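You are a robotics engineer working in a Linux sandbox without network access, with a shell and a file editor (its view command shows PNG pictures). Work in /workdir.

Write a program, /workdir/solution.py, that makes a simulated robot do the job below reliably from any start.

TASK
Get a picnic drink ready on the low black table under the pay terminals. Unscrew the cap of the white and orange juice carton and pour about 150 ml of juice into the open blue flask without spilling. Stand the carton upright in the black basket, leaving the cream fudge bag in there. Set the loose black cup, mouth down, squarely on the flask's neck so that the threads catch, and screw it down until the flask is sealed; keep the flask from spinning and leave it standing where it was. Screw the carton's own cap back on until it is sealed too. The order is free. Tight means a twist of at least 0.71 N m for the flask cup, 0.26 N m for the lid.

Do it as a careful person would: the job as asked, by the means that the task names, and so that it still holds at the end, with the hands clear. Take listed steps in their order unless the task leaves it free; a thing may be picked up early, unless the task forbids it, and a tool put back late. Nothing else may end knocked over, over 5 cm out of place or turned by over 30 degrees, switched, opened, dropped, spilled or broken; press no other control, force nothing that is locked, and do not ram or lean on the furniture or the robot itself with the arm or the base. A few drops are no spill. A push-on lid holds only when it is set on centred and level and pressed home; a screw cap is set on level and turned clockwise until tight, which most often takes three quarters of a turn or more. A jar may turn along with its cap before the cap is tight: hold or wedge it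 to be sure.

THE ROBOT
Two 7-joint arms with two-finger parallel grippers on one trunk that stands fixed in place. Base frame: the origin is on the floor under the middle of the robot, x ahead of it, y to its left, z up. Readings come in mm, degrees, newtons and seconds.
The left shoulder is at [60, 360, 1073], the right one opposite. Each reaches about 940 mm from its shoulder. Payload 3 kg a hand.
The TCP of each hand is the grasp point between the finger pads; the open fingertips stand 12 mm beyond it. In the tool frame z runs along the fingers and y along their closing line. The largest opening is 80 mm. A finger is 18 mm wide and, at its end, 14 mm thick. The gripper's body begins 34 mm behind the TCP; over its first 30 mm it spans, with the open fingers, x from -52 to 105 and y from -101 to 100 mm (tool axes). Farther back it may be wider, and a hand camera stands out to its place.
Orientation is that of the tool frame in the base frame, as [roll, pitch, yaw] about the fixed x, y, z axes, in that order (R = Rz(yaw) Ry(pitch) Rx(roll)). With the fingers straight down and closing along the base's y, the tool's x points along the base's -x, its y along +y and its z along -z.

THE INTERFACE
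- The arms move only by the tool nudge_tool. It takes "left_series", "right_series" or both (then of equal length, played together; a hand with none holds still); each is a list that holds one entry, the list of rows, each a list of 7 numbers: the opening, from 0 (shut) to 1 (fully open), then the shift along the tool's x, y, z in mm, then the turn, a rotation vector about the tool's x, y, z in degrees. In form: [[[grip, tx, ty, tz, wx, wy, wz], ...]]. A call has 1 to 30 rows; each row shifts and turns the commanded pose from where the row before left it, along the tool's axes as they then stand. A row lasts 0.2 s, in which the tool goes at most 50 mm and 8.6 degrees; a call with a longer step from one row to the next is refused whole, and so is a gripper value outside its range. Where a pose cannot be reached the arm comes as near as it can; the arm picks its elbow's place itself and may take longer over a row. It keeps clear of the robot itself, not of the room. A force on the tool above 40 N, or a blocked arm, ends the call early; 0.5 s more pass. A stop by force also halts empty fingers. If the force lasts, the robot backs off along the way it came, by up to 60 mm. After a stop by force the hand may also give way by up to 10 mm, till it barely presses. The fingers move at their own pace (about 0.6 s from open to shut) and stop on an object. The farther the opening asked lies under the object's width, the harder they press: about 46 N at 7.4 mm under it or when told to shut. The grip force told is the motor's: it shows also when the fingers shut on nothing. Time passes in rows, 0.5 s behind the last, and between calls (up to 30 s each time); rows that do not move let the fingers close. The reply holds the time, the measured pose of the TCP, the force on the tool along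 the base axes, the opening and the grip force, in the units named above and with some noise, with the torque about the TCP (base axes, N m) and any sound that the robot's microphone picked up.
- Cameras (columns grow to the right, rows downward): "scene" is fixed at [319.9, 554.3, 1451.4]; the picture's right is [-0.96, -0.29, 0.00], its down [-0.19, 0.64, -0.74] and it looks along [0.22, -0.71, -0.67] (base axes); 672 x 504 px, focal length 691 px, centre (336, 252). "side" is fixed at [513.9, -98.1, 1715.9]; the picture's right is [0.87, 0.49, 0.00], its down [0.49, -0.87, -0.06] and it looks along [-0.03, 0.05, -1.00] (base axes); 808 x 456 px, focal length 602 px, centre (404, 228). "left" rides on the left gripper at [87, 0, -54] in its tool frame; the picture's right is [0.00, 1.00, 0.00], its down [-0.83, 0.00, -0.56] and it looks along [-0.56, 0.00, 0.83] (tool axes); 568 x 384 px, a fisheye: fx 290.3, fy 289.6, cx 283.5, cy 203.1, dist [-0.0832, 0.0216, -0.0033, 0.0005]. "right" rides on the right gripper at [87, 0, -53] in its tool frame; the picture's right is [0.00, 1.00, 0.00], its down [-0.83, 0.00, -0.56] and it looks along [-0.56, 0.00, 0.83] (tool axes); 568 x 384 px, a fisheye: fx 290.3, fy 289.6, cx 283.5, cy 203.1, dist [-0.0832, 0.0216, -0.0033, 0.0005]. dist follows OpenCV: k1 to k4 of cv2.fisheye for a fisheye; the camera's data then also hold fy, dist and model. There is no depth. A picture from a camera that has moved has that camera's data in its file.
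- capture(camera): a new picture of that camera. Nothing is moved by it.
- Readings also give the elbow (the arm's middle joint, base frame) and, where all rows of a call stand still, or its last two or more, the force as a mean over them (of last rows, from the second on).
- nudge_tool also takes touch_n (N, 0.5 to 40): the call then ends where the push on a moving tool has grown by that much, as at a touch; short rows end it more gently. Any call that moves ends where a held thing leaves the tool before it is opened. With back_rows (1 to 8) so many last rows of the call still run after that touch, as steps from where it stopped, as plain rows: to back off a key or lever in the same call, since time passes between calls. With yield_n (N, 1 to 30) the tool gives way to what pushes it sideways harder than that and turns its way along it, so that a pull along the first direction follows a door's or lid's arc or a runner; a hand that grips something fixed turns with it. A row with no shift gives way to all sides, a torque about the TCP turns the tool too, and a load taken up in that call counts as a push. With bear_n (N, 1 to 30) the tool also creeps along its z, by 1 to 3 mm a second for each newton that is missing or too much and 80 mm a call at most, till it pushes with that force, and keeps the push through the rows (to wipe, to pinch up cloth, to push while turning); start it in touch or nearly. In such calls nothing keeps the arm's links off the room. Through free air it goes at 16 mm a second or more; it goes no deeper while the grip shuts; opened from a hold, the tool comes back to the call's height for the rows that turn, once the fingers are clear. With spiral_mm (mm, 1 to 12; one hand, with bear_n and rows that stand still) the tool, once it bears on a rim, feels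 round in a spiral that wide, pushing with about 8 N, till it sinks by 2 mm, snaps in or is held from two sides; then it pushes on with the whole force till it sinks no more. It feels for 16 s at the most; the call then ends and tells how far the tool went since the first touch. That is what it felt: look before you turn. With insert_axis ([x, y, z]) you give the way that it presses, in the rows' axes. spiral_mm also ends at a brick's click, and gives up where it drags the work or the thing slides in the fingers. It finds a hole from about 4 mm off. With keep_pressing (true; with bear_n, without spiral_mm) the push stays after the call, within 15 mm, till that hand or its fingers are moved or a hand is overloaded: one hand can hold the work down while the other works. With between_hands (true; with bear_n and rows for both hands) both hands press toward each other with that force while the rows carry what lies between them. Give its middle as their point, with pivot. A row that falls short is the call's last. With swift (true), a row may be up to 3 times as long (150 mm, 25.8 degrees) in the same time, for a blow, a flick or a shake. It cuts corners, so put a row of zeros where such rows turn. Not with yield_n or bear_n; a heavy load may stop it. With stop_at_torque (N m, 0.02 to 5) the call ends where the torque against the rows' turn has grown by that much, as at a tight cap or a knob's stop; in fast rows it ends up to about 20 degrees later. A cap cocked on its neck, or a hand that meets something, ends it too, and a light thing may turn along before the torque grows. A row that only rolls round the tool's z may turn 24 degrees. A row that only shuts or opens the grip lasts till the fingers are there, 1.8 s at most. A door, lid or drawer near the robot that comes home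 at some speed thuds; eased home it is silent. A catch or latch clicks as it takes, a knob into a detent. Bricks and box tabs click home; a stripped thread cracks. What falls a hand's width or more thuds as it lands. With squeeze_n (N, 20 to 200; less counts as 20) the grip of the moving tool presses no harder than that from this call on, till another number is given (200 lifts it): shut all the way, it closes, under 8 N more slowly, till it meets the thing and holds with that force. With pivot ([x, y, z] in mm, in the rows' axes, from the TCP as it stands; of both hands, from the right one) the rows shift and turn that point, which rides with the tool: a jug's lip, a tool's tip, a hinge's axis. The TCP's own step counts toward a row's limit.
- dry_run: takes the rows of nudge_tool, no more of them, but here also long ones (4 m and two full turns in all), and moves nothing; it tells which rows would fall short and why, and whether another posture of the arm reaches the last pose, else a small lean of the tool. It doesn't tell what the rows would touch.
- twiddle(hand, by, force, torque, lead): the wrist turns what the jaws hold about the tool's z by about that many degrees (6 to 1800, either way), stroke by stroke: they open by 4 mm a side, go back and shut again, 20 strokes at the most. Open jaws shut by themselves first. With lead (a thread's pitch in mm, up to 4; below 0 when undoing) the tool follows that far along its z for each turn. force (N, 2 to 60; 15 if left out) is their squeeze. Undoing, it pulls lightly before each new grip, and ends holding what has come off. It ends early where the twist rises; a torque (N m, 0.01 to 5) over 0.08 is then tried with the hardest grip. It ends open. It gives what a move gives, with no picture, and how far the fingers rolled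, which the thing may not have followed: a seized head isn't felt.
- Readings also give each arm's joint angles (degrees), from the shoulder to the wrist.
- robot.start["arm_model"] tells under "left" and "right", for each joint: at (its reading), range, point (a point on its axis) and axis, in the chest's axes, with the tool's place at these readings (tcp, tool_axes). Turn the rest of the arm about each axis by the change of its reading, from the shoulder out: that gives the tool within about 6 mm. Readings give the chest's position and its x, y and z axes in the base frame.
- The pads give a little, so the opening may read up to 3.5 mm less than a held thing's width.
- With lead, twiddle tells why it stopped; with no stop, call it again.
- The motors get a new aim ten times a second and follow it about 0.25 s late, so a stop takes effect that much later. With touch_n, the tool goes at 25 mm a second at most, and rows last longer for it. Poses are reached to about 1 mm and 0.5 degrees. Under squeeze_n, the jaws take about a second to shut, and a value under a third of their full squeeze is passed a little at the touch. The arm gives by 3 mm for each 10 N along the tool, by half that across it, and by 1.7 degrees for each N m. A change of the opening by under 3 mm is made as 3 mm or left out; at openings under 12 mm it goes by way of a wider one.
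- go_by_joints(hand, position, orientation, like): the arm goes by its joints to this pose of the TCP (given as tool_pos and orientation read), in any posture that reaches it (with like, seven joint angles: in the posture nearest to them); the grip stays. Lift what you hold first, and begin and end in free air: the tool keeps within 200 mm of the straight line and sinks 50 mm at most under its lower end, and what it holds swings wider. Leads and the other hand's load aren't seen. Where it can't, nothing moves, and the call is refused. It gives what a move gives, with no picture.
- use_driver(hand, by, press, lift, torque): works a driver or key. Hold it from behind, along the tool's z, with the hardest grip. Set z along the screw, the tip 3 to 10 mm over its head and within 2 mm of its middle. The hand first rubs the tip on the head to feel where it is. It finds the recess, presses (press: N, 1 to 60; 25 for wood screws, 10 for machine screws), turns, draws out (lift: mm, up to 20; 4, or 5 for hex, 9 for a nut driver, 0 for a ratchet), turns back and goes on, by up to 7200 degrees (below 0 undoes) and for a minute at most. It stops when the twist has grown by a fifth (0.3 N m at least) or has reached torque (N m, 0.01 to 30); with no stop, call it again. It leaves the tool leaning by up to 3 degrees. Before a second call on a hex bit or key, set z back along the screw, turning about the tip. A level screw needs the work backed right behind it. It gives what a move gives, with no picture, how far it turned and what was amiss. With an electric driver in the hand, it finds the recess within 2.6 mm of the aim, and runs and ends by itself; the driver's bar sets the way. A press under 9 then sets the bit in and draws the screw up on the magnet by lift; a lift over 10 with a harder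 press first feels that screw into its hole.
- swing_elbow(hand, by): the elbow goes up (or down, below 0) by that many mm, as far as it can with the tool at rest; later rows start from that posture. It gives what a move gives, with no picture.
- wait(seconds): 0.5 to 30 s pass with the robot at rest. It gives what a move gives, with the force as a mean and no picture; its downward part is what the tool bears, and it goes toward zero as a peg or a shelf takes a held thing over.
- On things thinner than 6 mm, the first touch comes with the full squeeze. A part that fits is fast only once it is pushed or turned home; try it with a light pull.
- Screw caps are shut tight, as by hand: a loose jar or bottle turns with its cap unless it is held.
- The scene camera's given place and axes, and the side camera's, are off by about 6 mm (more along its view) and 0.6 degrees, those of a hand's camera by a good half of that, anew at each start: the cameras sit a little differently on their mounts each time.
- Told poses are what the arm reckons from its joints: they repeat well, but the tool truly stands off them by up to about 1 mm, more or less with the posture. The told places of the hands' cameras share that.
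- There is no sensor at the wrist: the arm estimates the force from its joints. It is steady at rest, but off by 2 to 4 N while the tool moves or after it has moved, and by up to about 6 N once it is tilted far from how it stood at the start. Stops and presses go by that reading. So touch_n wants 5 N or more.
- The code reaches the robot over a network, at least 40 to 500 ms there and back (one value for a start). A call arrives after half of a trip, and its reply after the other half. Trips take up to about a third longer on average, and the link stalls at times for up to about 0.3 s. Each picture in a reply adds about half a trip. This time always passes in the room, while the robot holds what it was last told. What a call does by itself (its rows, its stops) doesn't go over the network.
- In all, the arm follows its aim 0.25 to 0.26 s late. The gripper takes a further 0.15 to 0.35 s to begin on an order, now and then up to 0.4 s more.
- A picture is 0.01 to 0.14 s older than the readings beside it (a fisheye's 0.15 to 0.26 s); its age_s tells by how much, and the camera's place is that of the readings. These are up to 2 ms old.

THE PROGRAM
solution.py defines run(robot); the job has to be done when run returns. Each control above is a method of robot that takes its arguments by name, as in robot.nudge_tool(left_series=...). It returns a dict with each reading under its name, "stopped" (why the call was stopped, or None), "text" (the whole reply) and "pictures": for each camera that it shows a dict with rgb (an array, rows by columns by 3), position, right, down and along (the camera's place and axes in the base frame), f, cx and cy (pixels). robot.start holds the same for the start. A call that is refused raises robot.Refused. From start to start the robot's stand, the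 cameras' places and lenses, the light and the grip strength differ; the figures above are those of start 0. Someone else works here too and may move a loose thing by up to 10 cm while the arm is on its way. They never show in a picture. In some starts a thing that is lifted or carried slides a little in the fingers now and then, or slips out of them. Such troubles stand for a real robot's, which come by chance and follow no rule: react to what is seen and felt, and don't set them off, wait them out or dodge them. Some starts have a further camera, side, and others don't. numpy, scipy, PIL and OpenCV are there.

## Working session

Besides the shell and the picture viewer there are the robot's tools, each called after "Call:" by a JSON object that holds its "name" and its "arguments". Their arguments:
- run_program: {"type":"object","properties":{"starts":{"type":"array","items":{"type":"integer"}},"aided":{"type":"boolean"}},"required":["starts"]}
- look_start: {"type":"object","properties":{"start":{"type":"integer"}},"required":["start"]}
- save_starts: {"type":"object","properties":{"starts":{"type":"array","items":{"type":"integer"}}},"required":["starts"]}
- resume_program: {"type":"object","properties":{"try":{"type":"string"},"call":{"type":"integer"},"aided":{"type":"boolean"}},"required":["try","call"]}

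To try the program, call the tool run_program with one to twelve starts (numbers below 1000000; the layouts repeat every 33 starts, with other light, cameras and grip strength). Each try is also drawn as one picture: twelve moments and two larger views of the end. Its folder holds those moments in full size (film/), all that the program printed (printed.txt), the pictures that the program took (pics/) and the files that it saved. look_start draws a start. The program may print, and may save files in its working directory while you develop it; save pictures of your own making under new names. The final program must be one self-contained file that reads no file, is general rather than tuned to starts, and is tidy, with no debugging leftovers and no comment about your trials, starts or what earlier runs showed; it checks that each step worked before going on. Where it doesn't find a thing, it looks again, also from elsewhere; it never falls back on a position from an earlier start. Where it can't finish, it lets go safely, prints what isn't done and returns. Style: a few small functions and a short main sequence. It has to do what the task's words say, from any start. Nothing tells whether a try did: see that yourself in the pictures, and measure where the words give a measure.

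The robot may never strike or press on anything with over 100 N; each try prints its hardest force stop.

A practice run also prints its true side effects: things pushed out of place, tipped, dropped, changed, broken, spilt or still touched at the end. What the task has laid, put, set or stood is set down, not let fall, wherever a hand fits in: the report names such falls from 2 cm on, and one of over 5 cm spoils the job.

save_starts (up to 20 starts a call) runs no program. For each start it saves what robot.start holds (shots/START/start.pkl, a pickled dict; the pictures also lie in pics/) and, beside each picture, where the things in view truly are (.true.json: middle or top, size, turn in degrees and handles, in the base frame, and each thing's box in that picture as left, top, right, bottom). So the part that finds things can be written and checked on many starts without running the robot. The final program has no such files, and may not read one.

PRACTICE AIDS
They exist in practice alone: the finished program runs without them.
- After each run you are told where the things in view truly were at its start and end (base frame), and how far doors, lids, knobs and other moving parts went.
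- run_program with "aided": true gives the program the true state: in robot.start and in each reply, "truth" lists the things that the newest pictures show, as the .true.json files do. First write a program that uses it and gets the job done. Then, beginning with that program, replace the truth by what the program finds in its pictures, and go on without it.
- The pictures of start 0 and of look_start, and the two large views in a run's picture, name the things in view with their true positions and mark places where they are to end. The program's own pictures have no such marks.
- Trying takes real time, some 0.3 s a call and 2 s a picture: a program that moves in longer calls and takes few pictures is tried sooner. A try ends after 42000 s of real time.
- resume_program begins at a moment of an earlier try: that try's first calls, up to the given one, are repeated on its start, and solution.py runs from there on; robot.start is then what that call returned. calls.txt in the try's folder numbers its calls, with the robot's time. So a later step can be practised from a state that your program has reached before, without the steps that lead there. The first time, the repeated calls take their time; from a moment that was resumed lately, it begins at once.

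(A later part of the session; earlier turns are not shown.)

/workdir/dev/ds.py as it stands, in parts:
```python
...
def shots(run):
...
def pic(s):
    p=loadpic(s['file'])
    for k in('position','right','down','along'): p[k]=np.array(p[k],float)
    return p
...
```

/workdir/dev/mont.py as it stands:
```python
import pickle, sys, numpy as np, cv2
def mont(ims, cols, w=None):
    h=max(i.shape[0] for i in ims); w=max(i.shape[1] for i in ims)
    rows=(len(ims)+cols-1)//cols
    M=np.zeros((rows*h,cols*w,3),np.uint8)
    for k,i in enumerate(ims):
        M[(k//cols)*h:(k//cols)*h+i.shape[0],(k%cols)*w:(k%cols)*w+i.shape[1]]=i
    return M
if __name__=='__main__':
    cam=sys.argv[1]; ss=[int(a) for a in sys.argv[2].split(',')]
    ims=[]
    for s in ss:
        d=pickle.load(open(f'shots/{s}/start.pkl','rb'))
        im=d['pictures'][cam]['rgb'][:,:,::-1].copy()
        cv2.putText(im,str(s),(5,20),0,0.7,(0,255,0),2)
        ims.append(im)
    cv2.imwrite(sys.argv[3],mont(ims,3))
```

```bash
cd /workdir; cat dev/vis.py; cat dev/c1.py; cat dev/ds.py; cat dev/draw2.py; nproc; free -g
```

```text
import itertools

import cv2
import numpy as np
from scipy.spatial.transform import Rotation

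X, Y, Z = np.eye(3)


# ---------------------------------------------------------------- frames

def frame(place=(0, 0, 0), turn=(0, 0, 0)):
    """A 4 x 4 pose from a place (mm) and a rotation vector (degrees)."""
    T = np.eye(4)
    T[:3, :3] = Rotation.from_rotvec(np.array(turn, float), degrees=True).as_matrix()
    T[:3, 3] = place
    return T


def unframe(T):
    return np.r_[T[:3, 3], Rotation.from_matrix(T[:3, :3]).as_rotvec(degrees=True)]


def carry(T, points):
    return points @ T[:3, :3].T + T[:3, 3]


inv = np.linalg.inv


# ---------------------------------------------------------------- pictures

class View:
    """A fisheye picture with its camera's pose and a few colour channels."""

    def __init__(self, picture, mend=np.eye(4)):
        self.lens = picture
        told = np.eye(4)
        told[:3] = np.c_[picture['right'], picture['down'], picture['along'], picture['position']]
        self.pose = told @ mend
        r, g, b = cv2.split(cv2.GaussianBlur(picture['rgb'].astype(np.float32), (0, 0), 0.7))
        self.channel = dict(light=60 * np.log(r + g + b + 30), blue=b - r, orange=r - g, yellow=g - b)

    def project(self, points):
        p, k = carry(inv(self.pose), points), self.lens['dist']
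        r = np.hypot(p[..., 0], p[..., 1]) + 1e-9
        t = np.arctan2(r, p[..., 2])
        t2 = np.minimum(t, 1.4) ** 2
        s = t * (1 + t2 * (k[0] + t2 * (k[1] + t2 * (k[2] + t2 * k[3])))) / r
        return p[..., :2] * s[..., None] * [self.lens['f'], self.lens['fy']] + [self.lens['cx'], self.lens['cy']]

    def inside(self, px):
        rows, cols = self.lens['rgb'].shape[:2]
        centre = [self.lens['cx'], self.lens['cy']]
        return (np.all((px > 3) & (px < [cols - 4, rows - 4]), axis=-1)
                & (np.linalg.norm(px - centre, axis=-1) < cols / 2 - 6))

    def sample(self, channel, px, blur=0):
        image = self.channel[channel]
        image = cv2.GaussianBlur(image, (0, 0), blur) if blur else image
        flat = px.reshape(len(px), -1, 2).astype(np.float32)
        values = cv2.remap(image, flat, None, cv2.INTER_LINEAR, borderMode=cv2.BORDER_REPLICATE)
        return values.reshape(px.shape[:-1])


# ---------------------------------------------------------------- shapes

def edge(corners, step=2.0):
    """Points along a polyline, each with its direction: an array (n, 2, 3)."""
    corners = np.asarray(corners, float)
    ends = np.r_[0, np.cumsum(np.linalg.norm(np.diff(corners, axis=0), axis=1))]
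    at = np.arange(step / 2, ends[-1], step)
    points = np.stack([[np.interp(at + d, ends, c) for c in corners.T] for d in (0, 0.05)]).transpose(2, 0, 1)
    return points


def ring(radius, z, n=48):
    a = np.linspace(0, 2 * np.pi, n + 1)
    return np.c_[radius * np.cos(a), radius * np.sin(a), np.full(n + 1, z)]


def outline(cloud, eye, step=2.0):
    """The outline of a convex body as seen from eye, clockwise in the picture."""
    rays = cloud - eye
    rays /= np.linalg.norm(rays, axis=1, keepdims=True)
    axis = rays.mean(0)
    a = np.cross(axis, [0.3, 0.5, 0.8])
    flat = rays @ np.c_[a, np.cross(axis, a) / np.linalg.norm(axis)] / np.maximum(rays @ axis, 0.05)[:, None]
    hull = cv2.convexHull(flat.astype(np.float32), returnPoints=False)[:, 0]
    return edge(cloud[np.r_[hull, hull[0]]], step)


def trace(view, edges):
    """Where edges fall in the picture, with their normals (to the left of the way they run)."""
    px = view.project(edges)
    way = px[..., 1, :] - px[..., 0, :]
    way /= np.linalg.norm(way, axis=-1, keepdims=True) + 1e-12
    return px[..., 0, :], way[..., ::-1] * [1, -1]


def seen(view, shape, T):
    return shape(carry(inv(T), view.pose[:3, 3]))


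def search(view, shape, T, shifts, blur=2.0):
    """How well the shape's edges match the picture for each shift of its pose."""
    total, count = 0, 0
    for edges, channel, sign, _ in seen(view, shape, T):
        px, normal = trace(view, carry(T, edges[::2]) + shifts[:, None, None])
        px = px[:, :, None] + normal[:, :, None] * [[-blur], [blur]]
        inner, outer = view.sample(channel, px, blur / 2).transpose(2, 0, 1)
        step = sign * (inner - outer) if sign else np.abs(inner - outer)
        total = total + (np.tanh(step / 25) * view.inside(px[:, :, 0])).sum(1)
        count += px.shape[1]
    return total / count


def fit(views, shape, T0, spread, reach=(8, 5, 3, 2, 2)):
    """Fit a shape's pose to the edges in the views.

    spread is how far (mm, degrees; the shape's own axes) the pose may lie from T0.
    Returns the pose and the share of the edges in sight that were found."""
    spread, x = np.asarray(spread, float), np.zeros(6)

    def pose(x):
        return T0 @ frame(*np.split(x * spread, 2))

    for span in reach:
        along, found = np.arange(-span - 1, span + 1.1, 0.5), []
        for view in views:
            for edges, channel, sign, faint in seen(view, shape, pose(x)):
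                px, normal = trace(view, carry(pose(x), edges))
                keep = view.inside(px)
                if keep.sum() < 2:
                    continue
                edges, px, normal = edges[keep, 0], px[keep], normal[keep]
                values = view.sample(channel, px[:, None] + normal[:, None] * along[:, None])
                steps = values[:, :-2] - values[:, 2:]
                steps = sign * steps if sign else np.abs(steps)
                steps = np.maximum(steps, 0)
                peak = (steps[:, 1:-1] >= steps[:, :-2]) & (steps[:, 1:-1] >= steps[:, 2:])
                merit = peak * np.sqrt(steps[:, 1:-1]) / (1 + (along[2:-2] / span) ** 2)
                best = merit.argmax(1)
                a, b, c = (steps[np.arange(len(best)), best + i] for i in range(3))
                offset = along[2:-2][best] + 0.25 * np.clip((a - c) / np.minimum(a - 2 * b + c, -1e-6), -1, 1)
                weight = (merit.max(1) > 0) * b ** 2 / (b ** 2 + faint ** 2)
                found.append((view, edges, px + normal * offset[:, None], normal, weight))
        if not found:
            return T0, 0.0

        def misses(x):
            return np.concatenate([((v.project(carry(pose(x), e)) - q) * n).sum(1) for v, e, q, n, _ in found])

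        weight = np.concatenate([f[4] for f in found])
        miss = misses(x)
        slope = np.stack([(misses(x + 1e-3 * d) - miss) / 1e-3 for d in np.eye(6)], axis=1)
        dx = np.zeros(6)
        for width in np.geomspace(span, span / 3, 6):
            w = weight / (1 + ((miss + slope @ dx) / width) ** 2) ** 2 / 3
            dx = -np.linalg.solve(slope.T * w @ slope + np.eye(6), slope.T * w @ miss + x)
        x = x + dx
    return pose(x), float(np.mean((weight > 0.5) & (np.abs(miss + slope @ dx) < 1.2)))


def grid(*axes):
    return np.array(list(itertools.product(*axes)), float)


def span(half, step):
    return np.arange(-half, half + step / 2, step)
from ds import *
from draw2 import *
from mont import mont
import geo, time
np.set_printoptions(precision=2,suppress=True,linewidth=200)
def fingers(w,x=9,dz=0):
    def shape(eye):
        out=[]
        for s in(1,-1):
            for pts,sign in(([(x,9,9),(x,9,-5),],-1),([(x,9.5,10),(x,13.5,10)],1),([(x,14,9),(x,14,-5)],1),([(x,16,-6.3),(x,25.7,-21)],1),([(x,26.3,-22.5),(x,26,-28)],1),([(x-1,8.6,-5.3),(x-17,8.4,-5.3)],-1),([(x,1,10),(x,8,10)],0)):
                p=(np.array(pts,float)+[0,w/2,dz])*[1,s,1]; out.append((edge(p[::s],1.0),'light',sign,4))
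        return out
    return shape
def tool(r,h):
    T=np.eye(4); T[:3,:3]=Rotation.from_euler('xyz',r[h+'_orientation'],degrees=True).as_matrix(); T[:3,3]=r[h+'_tool_pos']; return T
def calib(p,T,w,dz=0):
    v=View(p); sh=fingers(w,dz=dz); C=v.pose
    # work in the camera's frame so that turns are about the camera
    K=inv(C)@T
    shape=lambda eye:[(carry(K,e),*rest) for e,*rest in sh(eye)]
    G=grid(span(9,1),span(9,1),span(9,3))@C[:3,:3].T; sc=search(v,shape,C,G); C1=frame(G[sc.argmax()])@C
    F,q=fit([v],shape,C1,[4,4,4,.35,.35,.35],(4,3,2,2))
    return inv(F)@C,q,sc.max()
if __name__=='__main__':
    out=[];ims=[]; t=time.time()
    for st in range(33):
        d=geo.start(st)
        for h in('left','right'):
            M,q,sc=calib(d['pictures'][h],tool(d,h),d[h+'_grip_width']); out.append(np.r_[unframe(M),q,sc])
            if st<3: ims.append(draw(View(d['pictures'][h],M),fingers(80),tool(d,h),(40,240,530,384),3))
    out=np.array(out); print(time.time()-t,out.mean(0),out.std(0)); print(out[:,6].round(2)); print(out[:,7].round(2)); print(out[0::2].mean(0),out[1::2].mean(0))
    cv2.imwrite('m1.png',mont(ims[:4],1))
import json, glob, numpy as np, cv2
from scipy.spatial.transform import Rotation as Rot
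from geo import loadpic
def shots(run):
    d=f'/workdir/runs/{run}'; S=json.load(open(d+'/shots.json'))
    fs=sorted([f for f in glob.glob(d+'/pics/*.png') if '/000_' not in f],key=lambda f:int(f.split('/')[-1].split('_')[0]))
    assert len(fs)==len(S),(len(fs),len(S))
    known={}
    for s,f in zip(S,fs):
        s['file']=f
        for t in s.get('truth',[]):
            if 'centre' in t: known[t['name']]=t
        s['T']={t['name']:t for t in s.get('truth',[]) if 'centre' in t}; s['known']=dict(known)
        for h in('left','right'):
            s[h]=(np.array(s['r'][h+'_tool_pos']),Rot.from_euler('xyz',s['r'][h+'_orientation'],degrees=True).as_matrix())
    return S
def pic(s):
    p=loadpic(s['file'])
    for k in('position','right','down','along'): p[k]=np.array(p[k],float)
    return p
def get(run,tag,cam=None): return [s for s in shots(run) if s['tag']==tag and cam in(None,s['cam'])]
from vis import *
def draw(view,shape,T,box=None,scale=3,gamma=0.7,pad=25):
    im=(255*(view.lens['rgb'][:,:,::-1]/255.)**gamma).astype(np.uint8); P=[]
    for e,ch,sg,_ in seen(view,shape,T):
        px,n=trace(view,carry(T,e)); P+=[(p,m,sg) for p,m in zip(px,n)]
    if box is None:
        a=np.array([p for p,_,_ in P]); lo=np.clip(a.min(0)-pad,0,[560,380]).astype(int); hi=np.clip(a.max(0)+pad,[8,8],[568,384]).astype(int); box=(*lo,*hi)
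    im=cv2.resize(im[box[1]:box[3],box[0]:box[2]],None,fx=scale,fy=scale,interpolation=cv2.INTER_CUBIC)
    for p,m,sg in P:
        q=(p-box[:2]+.5)*scale-.5
        if np.abs(q).max()<5000: cv2.line(im,tuple(np.round(q).astype(int).tolist()),tuple(np.round(q+m*2).astype(int).tolist()),(0,255,0) if sg>0 else (0,0,255) if sg<0 else (255,0,255),1)
    return im
2
               total        used        free      shared  buff/cache   available
Mem:               3           0           3           0           0           3
Swap:              0           0           0
```

```bash
cd /workdir; cat dev/geo.py dev/mont.py; cat dev/pourfit.py; cat dev/poursim.py; cat dev/mk.sh; ls runs; ls runs/011_start5 runs/011_start5/pics | head -150
```

```text
import pickle, json, glob, numpy as np, cv2
def project(p, P):
    P=np.asarray(P,float); d=P-np.asarray(p['position'])
    x=d@np.asarray(p['right']); y=d@np.asarray(p['down']); z=d@np.asarray(p['along'])
    if p.get('model')=='fisheye':
        r=np.hypot(x,y)+1e-9; t=np.arctan2(r,z); k=p['dist']
        td=t*(1+k[0]*t**2+k[1]*t**4+k[2]*t**6+k[3]*t**8)
        return np.stack([p['cx']+p['f']*td*x/r,p['cy']+p['fy']*td*y/r],-1)
    return np.stack([p['cx']+p['f']*x/z,p['cy']+p['f']*y/z],-1)
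def ray(p,uv):
    uv=np.asarray(uv,float)
    a=(uv[...,0]-p['cx'])/p['f']; b=(uv[...,1]-p['cy'])/p.get('fy',p['f'])
    if p.get('model')=='fisheye':
        td=np.hypot(a,b)+1e-12; t=td.copy(); k=p['dist']
        for _ in range(20): t=td/(1+k[0]*t**2+k[1]*t**4+k[2]*t**6+k[3]*t**8)
        v=np.stack([np.sin(t)*a/td,np.sin(t)*b/td,np.cos(t)],-1)
    else:
        v=np.stack([a,b,np.ones_like(a)],-1); v/=np.linalg.norm(v,axis=-1,keepdims=True)
    return v@np.array([p['right'],p['down'],p['along']])
def onz(p,uv,z):
    r=ray(p,uv); o=np.asarray(p['position']); return o+r*((z-o[2])/r[...,2])[...,None]
def tri(obs):
    A=np.zeros((3,3)); b=np.zeros(3)
    for p,uv,off in obs:
        r=ray(p,uv); M=np.eye(3)-np.outer(r,r); A+=M; b+=M@(np.asarray(p['position'])-np.array([0,off,0]))
    X=np.linalg.solve(A,b)
    return X,[np.round(project(p,X+np.array([0,off,0]))-uv,1) for p,uv,off in obs]
def start(s): return pickle.load(open(f'/workdir/shots/{s}/start.pkl','rb'))
def truth(s):
    th={}
    for f in glob.glob(f'/workdir/shots/{s}/pics/*.true.json'):
        for t in json.load(open(f))['things']: th[t['name']]=t
    return th
def off(s): return truth(s)['juice carton']['centre'][1]-80
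def ortho(p,z,x0,x1,y0,y1,res=1.0,offy=0,grid=50):
    xs=np.arange(x1,x0,-res); ys=np.arange(y1,y0,-res)
    X,Y=np.meshgrid(xs,ys,indexing='ij')
    uv=project(p,np.stack([X,Y+offy,np.full_like(X,z)],-1)).astype(np.float32)
    im=cv2.remap(np.ascontiguousarray(p['rgb'][:,:,::-1]),uv[...,0],uv[...,1],cv2.INTER_CUBIC)
    im=(255*(im/255.)**0.6).astype(np.uint8)
    if grid:
        for x in range(int(np.ceil(x0/grid))*grid,int(x1),grid):
            r=int((x1-x)/res); im[r,::4]=(0,255,0); cv2.putText(im,str(x),(0,r),0,0.35,(0,255,255),1)
        for y in range(int(np.ceil(y0/grid))*grid,int(y1),grid):
            c=int((y1-y)/res)
            if c<im.shape[1]: im[::4,c]=(0,255,0); cv2.putText(im,str(y),(c,10),0,0.35,(0,255,255),1)
    return im
def loadpic(path):
    p=json.load(open(path.replace('.png','.json'))); p['rgb']=cv2.imread(path)[:,:,::-1].copy(); return p
import pickle, sys, numpy as np, cv2
def mont(ims, cols, w=None):
    h=max(i.shape[0] for i in ims); w=max(i.shape[1] for i in ims)
    rows=(len(ims)+cols-1)//cols
    M=np.zeros((rows*h,cols*w,3),np.uint8)
    for k,i in enumerate(ims):
        M[(k//cols)*h:(k//cols)*h+i.shape[0],(k%cols)*w:(k%cols)*w+i.shape[1]]=i
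    return M
if __name__=='__main__':
    cam=sys.argv[1]; ss=[int(a) for a in sys.argv[2].split(',')]
    ims=[]
    for s in ss:
        d=pickle.load(open(f'shots/{s}/start.pkl','rb'))
        im=d['pictures'][cam]['rgb'][:,:,::-1].copy()
        cv2.putText(im,str(s),(5,20),0,0.7,(0,255,0),2)
        ims.append(im)
    cv2.imwrite(sys.argv[3],mont(ims,3))
import numpy as np, sys, glob
from scipy.optimize import least_squares
def load(f):
    ev=[]; 
    for l in open(f):
        a=l.split()
        if not a: continue
        if a[0]=='N': ev.append(dict(tilt=float(a[1]),t=float(a[2]),f=float(a[5])/0.0102,m=[]))
        elif a[0]=='M': ev[-1]['m'].append((float(a[2]),float(a[5])/0.0102))
        elif a[0]=='BACK': back=(int(a[1]),float(a[2]))
    return ev,back
def veq(t):
    u=np.linspace(0,215,200); s,c=np.sin(np.radians(t)),np.cos(np.radians(t))
    return np.clip(22+(u+14)*c/s,0,66).mean()*215*66/1000
TT=np.arange(60,125,.25); VV=np.array([veq(t) for t in TT])
def sim(ev,back,V0,k,n,sc,lag):
    ev=[e for e in ev if e['tilt']>80]; plan=[(0,79)]
    for e in ev: plan+=[(e['t']-0.7+.25,plan[-1][1]),(e['t']-0.5+.25,e['tilt'])]
    trip=np.median([e['m'][1][0]-e['m'][0][0] for e in ev])-1.0
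    tb=back[1]+trip+0.2*back[0]+.25; plan+=[(tb,plan[-1][1]),(tb+1.6,plan[-1][1]-32)]
    T=np.arange(ev[0]['t']-1,tb+2,0.05); eq=sc*np.interp(np.interp(T,*zip(*plan)),TT,VV); V=V0*sc; out=[]
    for q in eq:
        V-=0.05*k*(max(0,V-q)/62)**n; out.append(V0*sc-V)
    res=[]
    for e in ev:
        m=np.array(e['m']); r=m[:,1]-np.interp(m[:,0]-lag,T,out); res+=list(r-r.mean())
    return np.array(res),out[-1]
if __name__=='__main__':
    fs=sorted(glob.glob('/workdir/runs/011_*/printed.txt'),key=lambda f:int(f.split('start')[1].split('/')[0])); D=[load(f) for f in fs]
    for lag in(0.25,0.5,0.75):
        def res(x): return np.concatenate([sim(*d,x[3+i],x[0],x[1],x[2],lag)[0] for i,d in enumerate(D)])
        r=least_squares(res,[5.5,1.9,1]+[300]*len(D),x_scale=[1,.1,.1]+[10]*len(D),loss='soft_l1',diff_step=1e-3); x=r.x
        print(lag,x[:3].round(2),'rms',res(x).std().round(2),'V0',(x[3:]*x[2]).round())
        print('   poured',[round(sim(*d,x[3+i],x[0],x[1],x[2],lag)[1]) for i,d in enumerate(D)])
    for i,d in enumerate(D): print(i+5,sim(*d,x[3+i],x[0],x[1],x[2],lag)[0].round().astype(int))
import numpy as np
def veq(t):
    # volume kept at tilt t (deg), carton 66x66x215, lip 22 above lower wall, 14 beyond top
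    u=np.linspace(0,215,200); s,c=np.sin(np.radians(t)),np.cos(np.radians(t))
    d=np.clip(22+(u+14)*c/s,0,66); return d.mean()*215*66/1000
class W:
    def __init__(s,V,trip,k,rng): s.V=s.V0=V; s.trip=trip; s.k=k; s.rng=rng; s.t=0; s.plan=[(0,60)]; s.bias=0; s.q=0; s.flow=0; s.qmax=0
    def tilt(s): return np.interp(s.t-0.25,*zip(*s.plan))
    def run(s,T):
        v=[]
        for i in range(max(1,int(round(T/0.02)))):
            E=max(0,s.V-veq(s.tilt())); q=s.k*5.5*(E/62)**1.9; s.q+=(q-s.q)*0.1; s.V-=s.q*0.02; s.t+=0.02; v.append(s.V); s.flow+=0.02*(s.q>0.5); s.qmax=max(s.qmax,s.q)
        return np.mean(v)
    def net(s): s.run(s.trip/2*(1+s.rng.exponential(0.25))+(s.rng.random()<0.03)*0.3)
    def nudge(s,tilts):
        s.net(); s.plan.append((s.t,s.plan[-1][1])); s.plan+=[(s.t+0.2*(i+1),a) for i,a in enumerate(tilts)]
        s.run(0.2*len(tilts)+0.5); s.bias=s.rng.normal(0,50); t=s.t; s.net(); return t
    def wait(s,T):
        s.net(); v=s.run(T); t=s.t; s.net(); return t,-v+s.bias+s.rng.normal(0,1.0)
def control(w,STEP=3,LOW=10):
    tilt,poured,rate,since=60,0,0,0; n=0
    while tilt<125:
        tilt+=np.clip((150-poured)/40,0.7,STEP); n+=1
        t=w.nudge([tilt])-0.25; poured+=rate*(t-since); log=[w.wait(.5)]; base=None
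        while True:
            log.append(w.wait(.5)); (t1,v1)=log[-1]
            old=[e for e in log if e[0]<t1-0.9]
            if not old: continue
            t0,v0=old[-1]; rate=max(0,(v1-v0)/(t1-t0)); since=t1-0.25; cycle=t1-log[-2][0]
            if base is None:
                if rate<1.5 and poured<10: poured=rate=0; break
                base=poured+1.1*rate*(log[0][0]-0.25-t)-log[0][1]
            poured=base+v1; left=150-poured
            delay=left/max(rate,.1)-(cycle+0.25)
            if delay<cycle or left<5:
                k=int(np.clip(round(delay/0.2),0,8)); w.nudge([tilt]*k+list(tilt-4*np.arange(1,12))); return n,tilt
            if rate<LOW and left>rate*(3*cycle+1.5)*1.2: break
    return n,tilt
rng=np.random.default_rng(0)
for STEP,LOW in((3,10),(4,12),(3,14)):
  print(STEP,LOW)
  for trip in(0.04,0.25,0.5):
    out=[]
    for i in range(25):
        w=W(rng.uniform(250,750),trip,rng.uniform(0.7,1.5),rng); n,t=control(w,STEP,LOW); out.append((w.V0-w.V,w.flow,w.qmax,n,t))
    o=np.array(out); print(trip,'poured %.0f sd %.1f [%.0f %.0f]'%(o[:,0].mean(),o[:,0].std(),o[:,0].min(),o[:,0].max()),'flow s %.1f max %.1f'%(o[:,1].mean(),o[:,1].max()),'qmax %.0f %.0f'%(o[:,2].mean(),o[:,2].max()),'tilt',o[:,4].max().round())
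#!/bin/bash
cd /workdir; cat dev/lib.py "$1" > solution.py
003_start0
004_start1
005_start0
006_start0
007_start0
008_start0
009_start0
010_start3
010_start4
011_start10
011_start11
011_start12
011_start13
011_start14
011_start15
011_start16
011_start5
011_start6
011_start7
011_start8
011_start9
runs/011_start5:
calls.txt
film
film.png
pics
printed.txt
shots.json
solution.py

runs/011_start5/pics:
000_left.json
000_left.png
000_right.json
000_right.png
000_scene.json
000_scene.png
000_side.json
000_side.png
002_left.json
002_left.png
003_right.json
003_right.png
004_scene.json
004_scene.png
006_right.json
006_right.png
009_right.json
009_right.png
011_right.json
011_right.png
013_right.json
013_right.png
016_right.json
016_right.png
018_left.json
018_left.png
020_left.json
020_left.png
024_left.json
024_left.png
028_left.json
028_left.png
032_left.json
032_left.png
034_left.json
034_left.png
038_right.json
038_right.png
040_right.json
040_right.png
042_right.json
042_right.png
043_left.json
043_left.png
061_right.json
061_right.png
063_right.json
063_right.png
064_left.json
064_left.png
114_right.json
114_right.png
115_left.json
115_left.png
134_right.json
134_right.png
135_left.json
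135_left.png
137_left.json
137_left.png
138_right.json
138_right.png
142_right.json
142_right.png
143_left.json
143_left.png
145_left.json
145_left.png
147_left.json
147_left.png
150_left.json
150_left.png
152_right.json
152_right.png
156_right.json
156_right.png
157_left.json
157_left.png
160_right.json
160_right.png
163_right.json
163_right.png
165_right.json
165_right.png
169_right.json
169_right.png
172_right.json
172_right.png
174_right.json
174_right.png
176_right.json
176_right.png
179_right.json
179_right.png
182_right.json
182_right.png
184_right.json
184_right.png
186_right.json
186_right.png
189_right.json
189_right.png
192_left.json
192_left.png
194_left.json
194_left.png
203_left.json
203_left.png
211_left.json
211_left.png
230_left.json
230_left.png
232_right.json
232_right.png
236_right.json
236_right.png
```

```bash
cd /workdir/dev; python -c "
from ds import *
from mont import mont
S=shots('011_start5')
for i,s in enumerate(S): print(i,s['tag'],s['cam'],s['r']['time_s'],list(s['T']))
print(json.dumps(S[0]['truth'],indent=0)[:3000])
ims=[cv2.putText(pic(s)['rgb'][:,:,::-1].copy(),s['tag']+' '+s['cam'],(5,20),0,0.7,(0,255,0),2) for s in S if s['cam']!='scene']
cv2.imwrite('m1.png',mont(ims[:12],3))
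cv2.imwrite('m2.png',mont(ims[12:24],3))
cv2.imwrite('m3.png',mont(ims[24:36],3))
cv2.imwrite('m4.png',mont(ims[36:52],4))
"
```

```text
0 survey left 2.0 ['juice carton', 'vacuum flask', 'left terminal finish key', 'left terminal remove key', 'left terminal cancel key', 'right terminal cancel key', 'lid', 'right terminal remove key', 'right terminal finish key', 'flask cup']
1 survey right 2.0 ['juice carton', 'vacuum flask', 'left terminal finish key', 'left terminal remove key', 'left terminal cancel key', 'right terminal cancel key', 'lid', 'right terminal remove key', 'right terminal finish key', 'flask cup']
2 survey scene 2.0 ['juice carton', 'vacuum flask', 'left terminal finish key', 'left terminal remove key', 'left terminal cancel key', 'right terminal cancel key', 'lid', 'right terminal remove key', 'right terminal finish key', 'flask cup']
3 level right 6.6 ['juice carton', 'vacuum flask', 'left terminal cancel key', 'left terminal remove key', 'left terminal finish key', 'lid', 'flask cup', 'fudge bag', 'laminated offer sheet', 'black plastic basket', 'right terminal cancel key']
4 carton850 right 8.8 ['juice carton', 'vacuum flask', 'lid', 'black plastic basket', 'laminated offer sheet', 'flask cup', 'fudge bag', 'left terminal cancel key', 'left terminal remove key', 'left terminal finish key']
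5 carton765 right 10.3 ['juice carton', 'vacuum flask', 'lid', 'laminated offer sheet', 'black plastic basket', 'fudge bag', 'flask cup', 'left terminal cancel key', 'left terminal remove key', 'crumpled carrier bag', 'left terminal finish key']
6 around right 12.6 ['juice carton', 'vacuum flask', 'lid', 'black plastic basket', 'laminated offer sheet', 'fudge bag', 'flask cup', 'crumpled carrier bag', 'left terminal cancel key', 'left terminal remove key']
7 held right 14.5 ['juice carton', 'vacuum flask', 'lid', 'black plastic basket', 'laminated offer sheet', 'fudge bag', 'flask cup', 'crumpled carrier bag', 'left terminal cancel key', 'left terminal remove key']
8 lid870 left 17.5 ['juice carton', 'vacuum flask', 'lid', 'black plastic basket', 'laminated offer sheet', 'fudge bag', 'flask cup', 'left terminal cancel key', 'left terminal remove key', 'crumpled carrier bag', 'left terminal finish key']
9 lid830 left 19.1 ['juice carton', 'vacuum flask', 'lid', 'black plastic basket', 'laminated offer sheet', 'fudge bag', 'flask cup', 'left terminal cancel key', 'crumpled carrier bag', 'left terminal remove key', 'left terminal finish key']
10 lid792 left 21.6 ['juice carton', 'vacuum flask', 'lid', 'black plastic basket', 'laminated offer sheet', 'fudge bag', 'flask cup', 'crumpled carrier bag', 'left terminal cancel key', 'left terminal remove key', 'left terminal finish key']
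11 off left 54.5 ['juice carton', 'vacuum flask', 'lid', 'black plastic basket', 'laminated offer sheet', 'fudge bag', 'flask cup', 'crumpled carrier bag', 'left terminal cancel key', 'left terminal remove key', 'left terminal finish key']
12 spout0 left 58.5 ['juice carton', 'vacuum flask', 'lid', 'black plastic basket', 'laminated offer sheet', 'fudge bag', 'flask cup', 'left terminal cancel key', 'left terminal remove key', 'crumpled carrier bag', 'left terminal finish key']
13 park left 60.9 ['juice carton', 'vacuum flask', 'lid', 'black plastic basket', 'laminated offer sheet', 'fudge bag', 'flask cup', 'crumpled carrier bag', 'left terminal cancel key', 'left terminal remove key']
14 lift right 63.6 ['juice carton', 'vacuum flask', 'lid', 'black plastic basket', 'laminated offer sheet', 'fudge bag', 'flask cup', 'crumpled carrier bag', 'left terminal cancel key', 'left terminal remove key']
15 up right 65.3 ['juice carton', 'vacuum flask', 'lid', 'black plastic basket', 'fudge bag', 'laminated offer sheet', 'flask cup', 'left terminal cancel key', 'left terminal remove key', 'left terminal finish key']
16 flask0 right 66.9 ['juice carton', 'vacuum flask', 'lid', 'left terminal cancel key', 'fudge bag', 'left terminal remove key', 'black plastic basket', 'flask cup', 'laminated offer sheet', 'left terminal finish key']
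17 flask0 left 66.9 ['juice carton', 'vacuum flask', 'lid', 'left terminal cancel key', 'fudge bag', 'left terminal remove key', 'black plastic basket', 'flask cup', 'laminated offer sheet', 'left terminal finish key']
18 flask0 right 79.3 ['juice carton', 'vacuum flask', 'lid', 'left terminal cancel key', 'fudge bag', 'left terminal remove key', 'black plastic basket', 'flask cup', 'laminated offer sheet', 'left terminal finish key']
19 tilt55 right 82.8 ['juice carton', 'vacuum flask', 'lid', 'fudge bag', 'left terminal cancel key', 'left terminal remove key', 'flask cup', 'black plastic basket', 'laminated offer sheet', 'left terminal finish key']
20 tilt55 left 82.8 ['juice carton', 'vacuum flask', 'lid', 'fudge bag', 'left terminal cancel key', 'left terminal remove key', 'black plastic basket', 'flask cup', 'laminated offer sheet', 'left terminal finish key']
21 poured right 129.3 ['juice carton', 'vacuum flask', 'lid', 'left terminal cancel key', 'left terminal remove key', 'fudge bag', 'left terminal finish key', 'flask cup', 'black plastic basket', 'laminated offer sheet']
22 poured left 129.3 ['juice carton', 'vacuum flask', 'lid', 'left terminal cancel key', 'left terminal remove key', 'fudge bag', 'left terminal finish key', 'flask cup', 'black plastic basket', 'laminated offer sheet']
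23 flask1 right 145.7 ['juice carton', 'vacuum flask', 'lid', 'left terminal cancel key', 'fudge bag', 'left terminal remove key', 'black plastic basket', 'flask cup', 'laminated offer sheet', 'left terminal finish key']
24 basket left 145.7 ['juice carton', 'vacuum flask', 'lid', 'left terminal cancel key', 'fudge bag', 'left terminal remove key', 'black plastic basket', 'flask cup', 'laminated offer sheet', 'left terminal finish key']
25 hover left 147.6 ['juice carton', 'vacuum flask', 'lid', 'black plastic basket', 'fudge bag', 'laminated offer sheet', 'left terminal cancel key', 'flask cup', 'left terminal remove key', 'left terminal finish key']
26 hover right 147.6 ['juice carton', 'vacuum flask', 'lid', 'black plastic basket', 'fudge bag', 'laminated offer sheet', 'left terminal cancel key', 'flask cup', 'left terminal remove key', 'left terminal finish key']
27 down right 152.6 ['juice carton', 'vacuum flask', 'lid', 'black plastic basket', 'fudge bag', 'laminated offer sheet', 'flask cup', 'crumpled carrier bag', 'left terminal cancel key', 'left terminal remove key', 'left terminal finish key']
28 down left 152.6 ['juice carton', 'vacuum flask', 'lid', 'black plastic basket', 'fudge bag', 'laminated offer sheet', 'flask cup', 'crumpled carrier bag', 'left terminal cancel key', 'left terminal remove key', 'left terminal finish key']
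29 spout880 left 155.8 ['juice carton', 'vacuum flask', 'lid', 'black plastic basket', 'fudge bag', 'laminated offer sheet', 'flask cup', 'left terminal cancel key', 'left terminal remove key', 'left terminal finish key', 'crumpled carrier bag']
30 spout840 left 157.0 ['juice carton', 'vacuum flask', 'lid', 'black plastic basket', 'fudge bag', 'laminated offer sheet', 'flask cup', 'left terminal cancel key', 'left terminal remove key', 'left terminal finish key', 'crumpled carrier bag']
31 spout805 left 158.3 ['juice carton', 'vacuum flask', 'lid', 'black plastic basket', 'fudge bag', 'laminated offer sheet', 'flask cup', 'left terminal cancel key', 'left terminal remove key', 'left terminal finish key', 'crumpled carrier bag']
32 bear right 160.3 ['juice carton', 'vacuum flask', 'lid', 'black plastic basket', 'fudge bag', 'laminated offer sheet', 'flask cup', 'left terminal cancel key', 'left terminal remove key', 'left terminal finish key', 'crumpled carrier bag']
33 capped right 208.2 ['juice carton', 'vacuum flask', 'lid', 'black plastic basket', 'fudge bag', 'laminated offer sheet', 'left terminal cancel key', 'flask cup', 'left terminal remove key', 'left terminal finish key', 'crumpled carrier bag']
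34 capped left 208.2 ['juice carton', 'vacuum flask', 'lid', 'black plastic basket', 'fudge bag', 'laminated offer sheet', 'left terminal cancel key', 'flask cup', 'left terminal remove key', 'left terminal finish key', 'crumpled carrier bag']
35 left carton right 211.3 ['juice carton', 'vacuum flask', 'lid', 'black plastic basket', 'fudge bag', 'laminated offer sheet', 'flask cup', 'left terminal cancel key', 'left terminal remove key', 'left terminal finish key', 'crumpled carrier bag']
36 cup700 right 215.8 ['juice carton', 'vacuum flask', 'flask cup', 'laminated offer sheet', 'fudge bag', 'lid', 'black plastic basket', 'left terminal cancel key', 'left terminal remove key', 'left terminal finish key']
37 cup610 right 217.5 ['juice carton', 'vacuum flask', 'flask cup', 'laminated offer sheet', 'fudge bag', 'black plastic basket', 'lid', 'crumpled carrier bag', 'left terminal cancel key', 'left terminal remove key', 'left terminal finish key', 'bin ring lid']
38 cup held right 221.0 ['juice carton', 'vacuum flask', 'flask cup', 'laminated offer sheet', 'fudge bag', 'black plastic basket', 'lid', 'crumpled carrier bag', 'bin ring lid', 'left terminal cancel key', 'left terminal remove key', 'left terminal finish key']
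39 cup790 right 224.0 ['juice carton', 'vacuum flask', 'flask cup', 'lid', 'left terminal cancel key', 'fudge bag', 'left terminal remove key', 'laminated offer sheet', 'left terminal finish key', 'black plastic basket', 'right terminal cancel key']
40 cup875 right 225.4 ['juice carton', 'vacuum flask', 'flask cup', 'left terminal cancel key', 'left terminal remove key', 'left terminal finish key', 'lid', 'fudge bag', 'laminated offer sheet', 'black plastic basket', 'right terminal cancel key']
41 cup864 right 227.5 ['juice carton', 'vacuum flask', 'flask cup', 'left terminal cancel key', 'left terminal remove key', 'left terminal finish key', 'lid', 'fudge bag', 'laminated offer sheet', 'black plastic basket', 'right terminal cancel key']
42 cup on right 234.3 ['juice carton', 'vacuum flask', 'flask cup', 'left terminal cancel key', 'left terminal remove key', 'left terminal finish key', 'lid', 'fudge bag', 'laminated offer sheet', 'black plastic basket', 'right terminal cancel key']
43 cup left right 237.3 ['juice carton', 'vacuum flask', 'flask cup', 'left terminal cancel key', 'left terminal remove key', 'left terminal finish key', 'lid', 'fudge bag', 'laminated offer sheet', 'black plastic basket', 'right terminal cancel key']
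44 body740 right 239.1 ['juice carton', 'vacuum flask', 'flask cup', 'fudge bag', 'laminated offer sheet', 'lid', 'left terminal remove key', 'left terminal cancel key', 'left terminal finish key', 'black plastic basket', 'right terminal cancel key']
45 body655 right 240.6 ['juice carton', 'vacuum flask', 'flask cup', 'laminated offer sheet', 'fudge bag', 'black plastic basket', 'lid', 'left terminal cancel key', 'left terminal remove key', 'left terminal finish key', 'bin ring lid', 'crumpled carrier bag']
46 body held right 244.7 ['juice carton', 'vacuum flask', 'flask cup', 'fudge bag', 'laminated offer sheet', 'black plastic basket', 'lid', 'left terminal cancel key', 'left terminal remove key', 'left terminal finish key', 'bin ring lid', 'crumpled carrier bag']
47 far left 248.3 ['juice carton', 'vacuum flask', 'lid', 'flask cup', 'fudge bag', 'laminated offer sheet', 'left terminal cancel key', 'black plastic basket', 'left terminal remove key', 'left terminal finish key', 'bin ring lid', 'crumpled carrier bag']
48 near left 250.1 ['juice carton', 'vacuum flask', 'flask cup', 'fudge bag', 'laminated offer sheet', 'lid', 'left terminal cancel key', 'left terminal remove key', 'left terminal finish key', 'black plastic basket', 'bin ring lid', 'crumpled carrier bag', 'right terminal cancel key']
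49 stroke left 272.1 ['juice carton', 'vacuum flask', 'flask cup', 'fudge bag', 'laminated offer sheet', 'left terminal cancel key', 'left terminal remove key', 'left terminal finish key', 'lid', 'black plastic basket', 'right terminal cancel key', 'bin ring lid', 'crumpled carrier bag']
50 stroke left 294.8 ['juice carton', 'vacuum flask', 'flask cup', 'fudge bag', 'laminated offer sheet', 'left terminal cancel key', 'left terminal remove key', 'left terminal finish key', 'lid', 'black plastic basket', 'right terminal cancel key', 'bin ring lid', 'crumpled carrier bag']
51 done left 326.7 ['juice carton', 'vacuum flask', 'flask cup', 'fudge bag', 'lid', 'laminated offer sheet', 'left terminal cancel key', 'left terminal remove key', 'black plastic basket', 'left terminal finish key', 'bin ring lid', 'crumpled carrier bag']
52 open right 327.9 ['juice carton', 'vacuum flask', 'flask cup', 'fudge bag', 'lid', 'laminated offer sheet', 'left terminal cancel key', 'left terminal remove key', 'black plastic basket', 'left terminal finish key', 'bin ring lid', 'crumpled carrier bag']
53 end right 331.1 ['juice carton', 'vacuum flask', 'flask cup', 'lid', 'left terminal cancel key', 'left terminal remove key', 'left terminal finish key', 'fudge bag', 'laminated offer sheet', 'black plastic basket', 'right terminal cancel key', 'right terminal remove key']
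[
{
"name": "juice carton",
"centre": [
570.0,
130.0,
672.0
],
"size": [
69.0,
69.0,
233.0
],
"yaw": -180.0,
"tilt": 0,
"foot_top_z": [
556.0,
789.0
]
},
{
"name": "vacuum flask",
"centre": [
619.0,
-145.0,
682.0
],
"size": [
76.0,
76.0,
253.0
],
"yaw": -180.0,
"tilt": 0,
"foot_top_z": [
556.0,
809.0
]
},
{
"name": "black plastic basket",
"top": [
693.0,
56.0,
558.0
],
"size": [
200.0,
90.0
],
"yaw": -101.0
},
{
"name": "left terminal finish key",
"centre": [
616.0,
-211.0,
1010.0
],
"handles": [
[
613.0,
-210.0,
1011.0
]
],
"moves": "slides",
"axis": [
0.92,
-0.3,
-0.26
],
"now": -0.0,
"shut_open": [
0.0,
3.0
]
},
{
"name": "left terminal remove key",
"centre": [
625.0,
-183.0,
1010.0
],
"handles": [
[
622.0,
-182.0,
1011.0
]
],
"moves": "slides",
"axis": [
0.92,
-0.3,
-0.26
],
"now": -0.0,
"shut_open": [
0.0,
3.0
]
},
{
"name": "left terminal cancel key",
"centre": [
634.0,
-156.0,
1010.0
],
"handles": [
[
632.0,
-155.0,
1011.0
]
],
"moves": "slides",
"axis": [
0.92,
-0.3,
-0.26
],
"now": -0.0,
"shut_open": [
0.0,
3.0
]
},
{
"name": "right terminal cancel key",
"centre": [
531.0,
-469.0,
1010.0
],
"handles": [
[
528.0,
-468.0,
1011.0
]
],
"moves": "slides",
"axis": [
0.92,
-0.3,
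-0.26
],
"now": -0.0,
"shut_open": [
0.0,
3.0
]
},
{
"name": "lid",
"centre": [
570.0,
130.0,
787.0
],
"size": [
27.0,
27.0,
11.0
],
"yaw": -180.0,
"tilt": 0,
"foot_top_z": [
781.0,
792.0
]
},
{
"name": "right terminal remove key",
"centre": [
522.0,
-497.0,
1010.0
],
"handles": [
[
519.0,
-496.0,
1011.0
]
],
"moves": "slides",
"axis": [
0.92,
-0.3,
-0.26
],
"now": -0.0,
"shut_open": [
0.0,
3.0
]
},
{
"name": "right terminal finish key",
"centre": [
513.0,
-524.0,
1010.0
],
"handles": [
[
510.0,
-523.0,
1011.0
]
],
"moves": "slides",
"axis": [
0.92,
-0.3,
-0.26
],
"now": -0.0,
"shut_open": [
0.0,
3.0
]
},
{
"name": "flask cup",
"centre": [
517.0,
-100.0,
589.0
],
"size": [
74.0,
72.0,
66.0
],
"yaw": -180.0,
"tilt": 0,
"foot_top_z": [
556.0,
622.0
]
}
]
```

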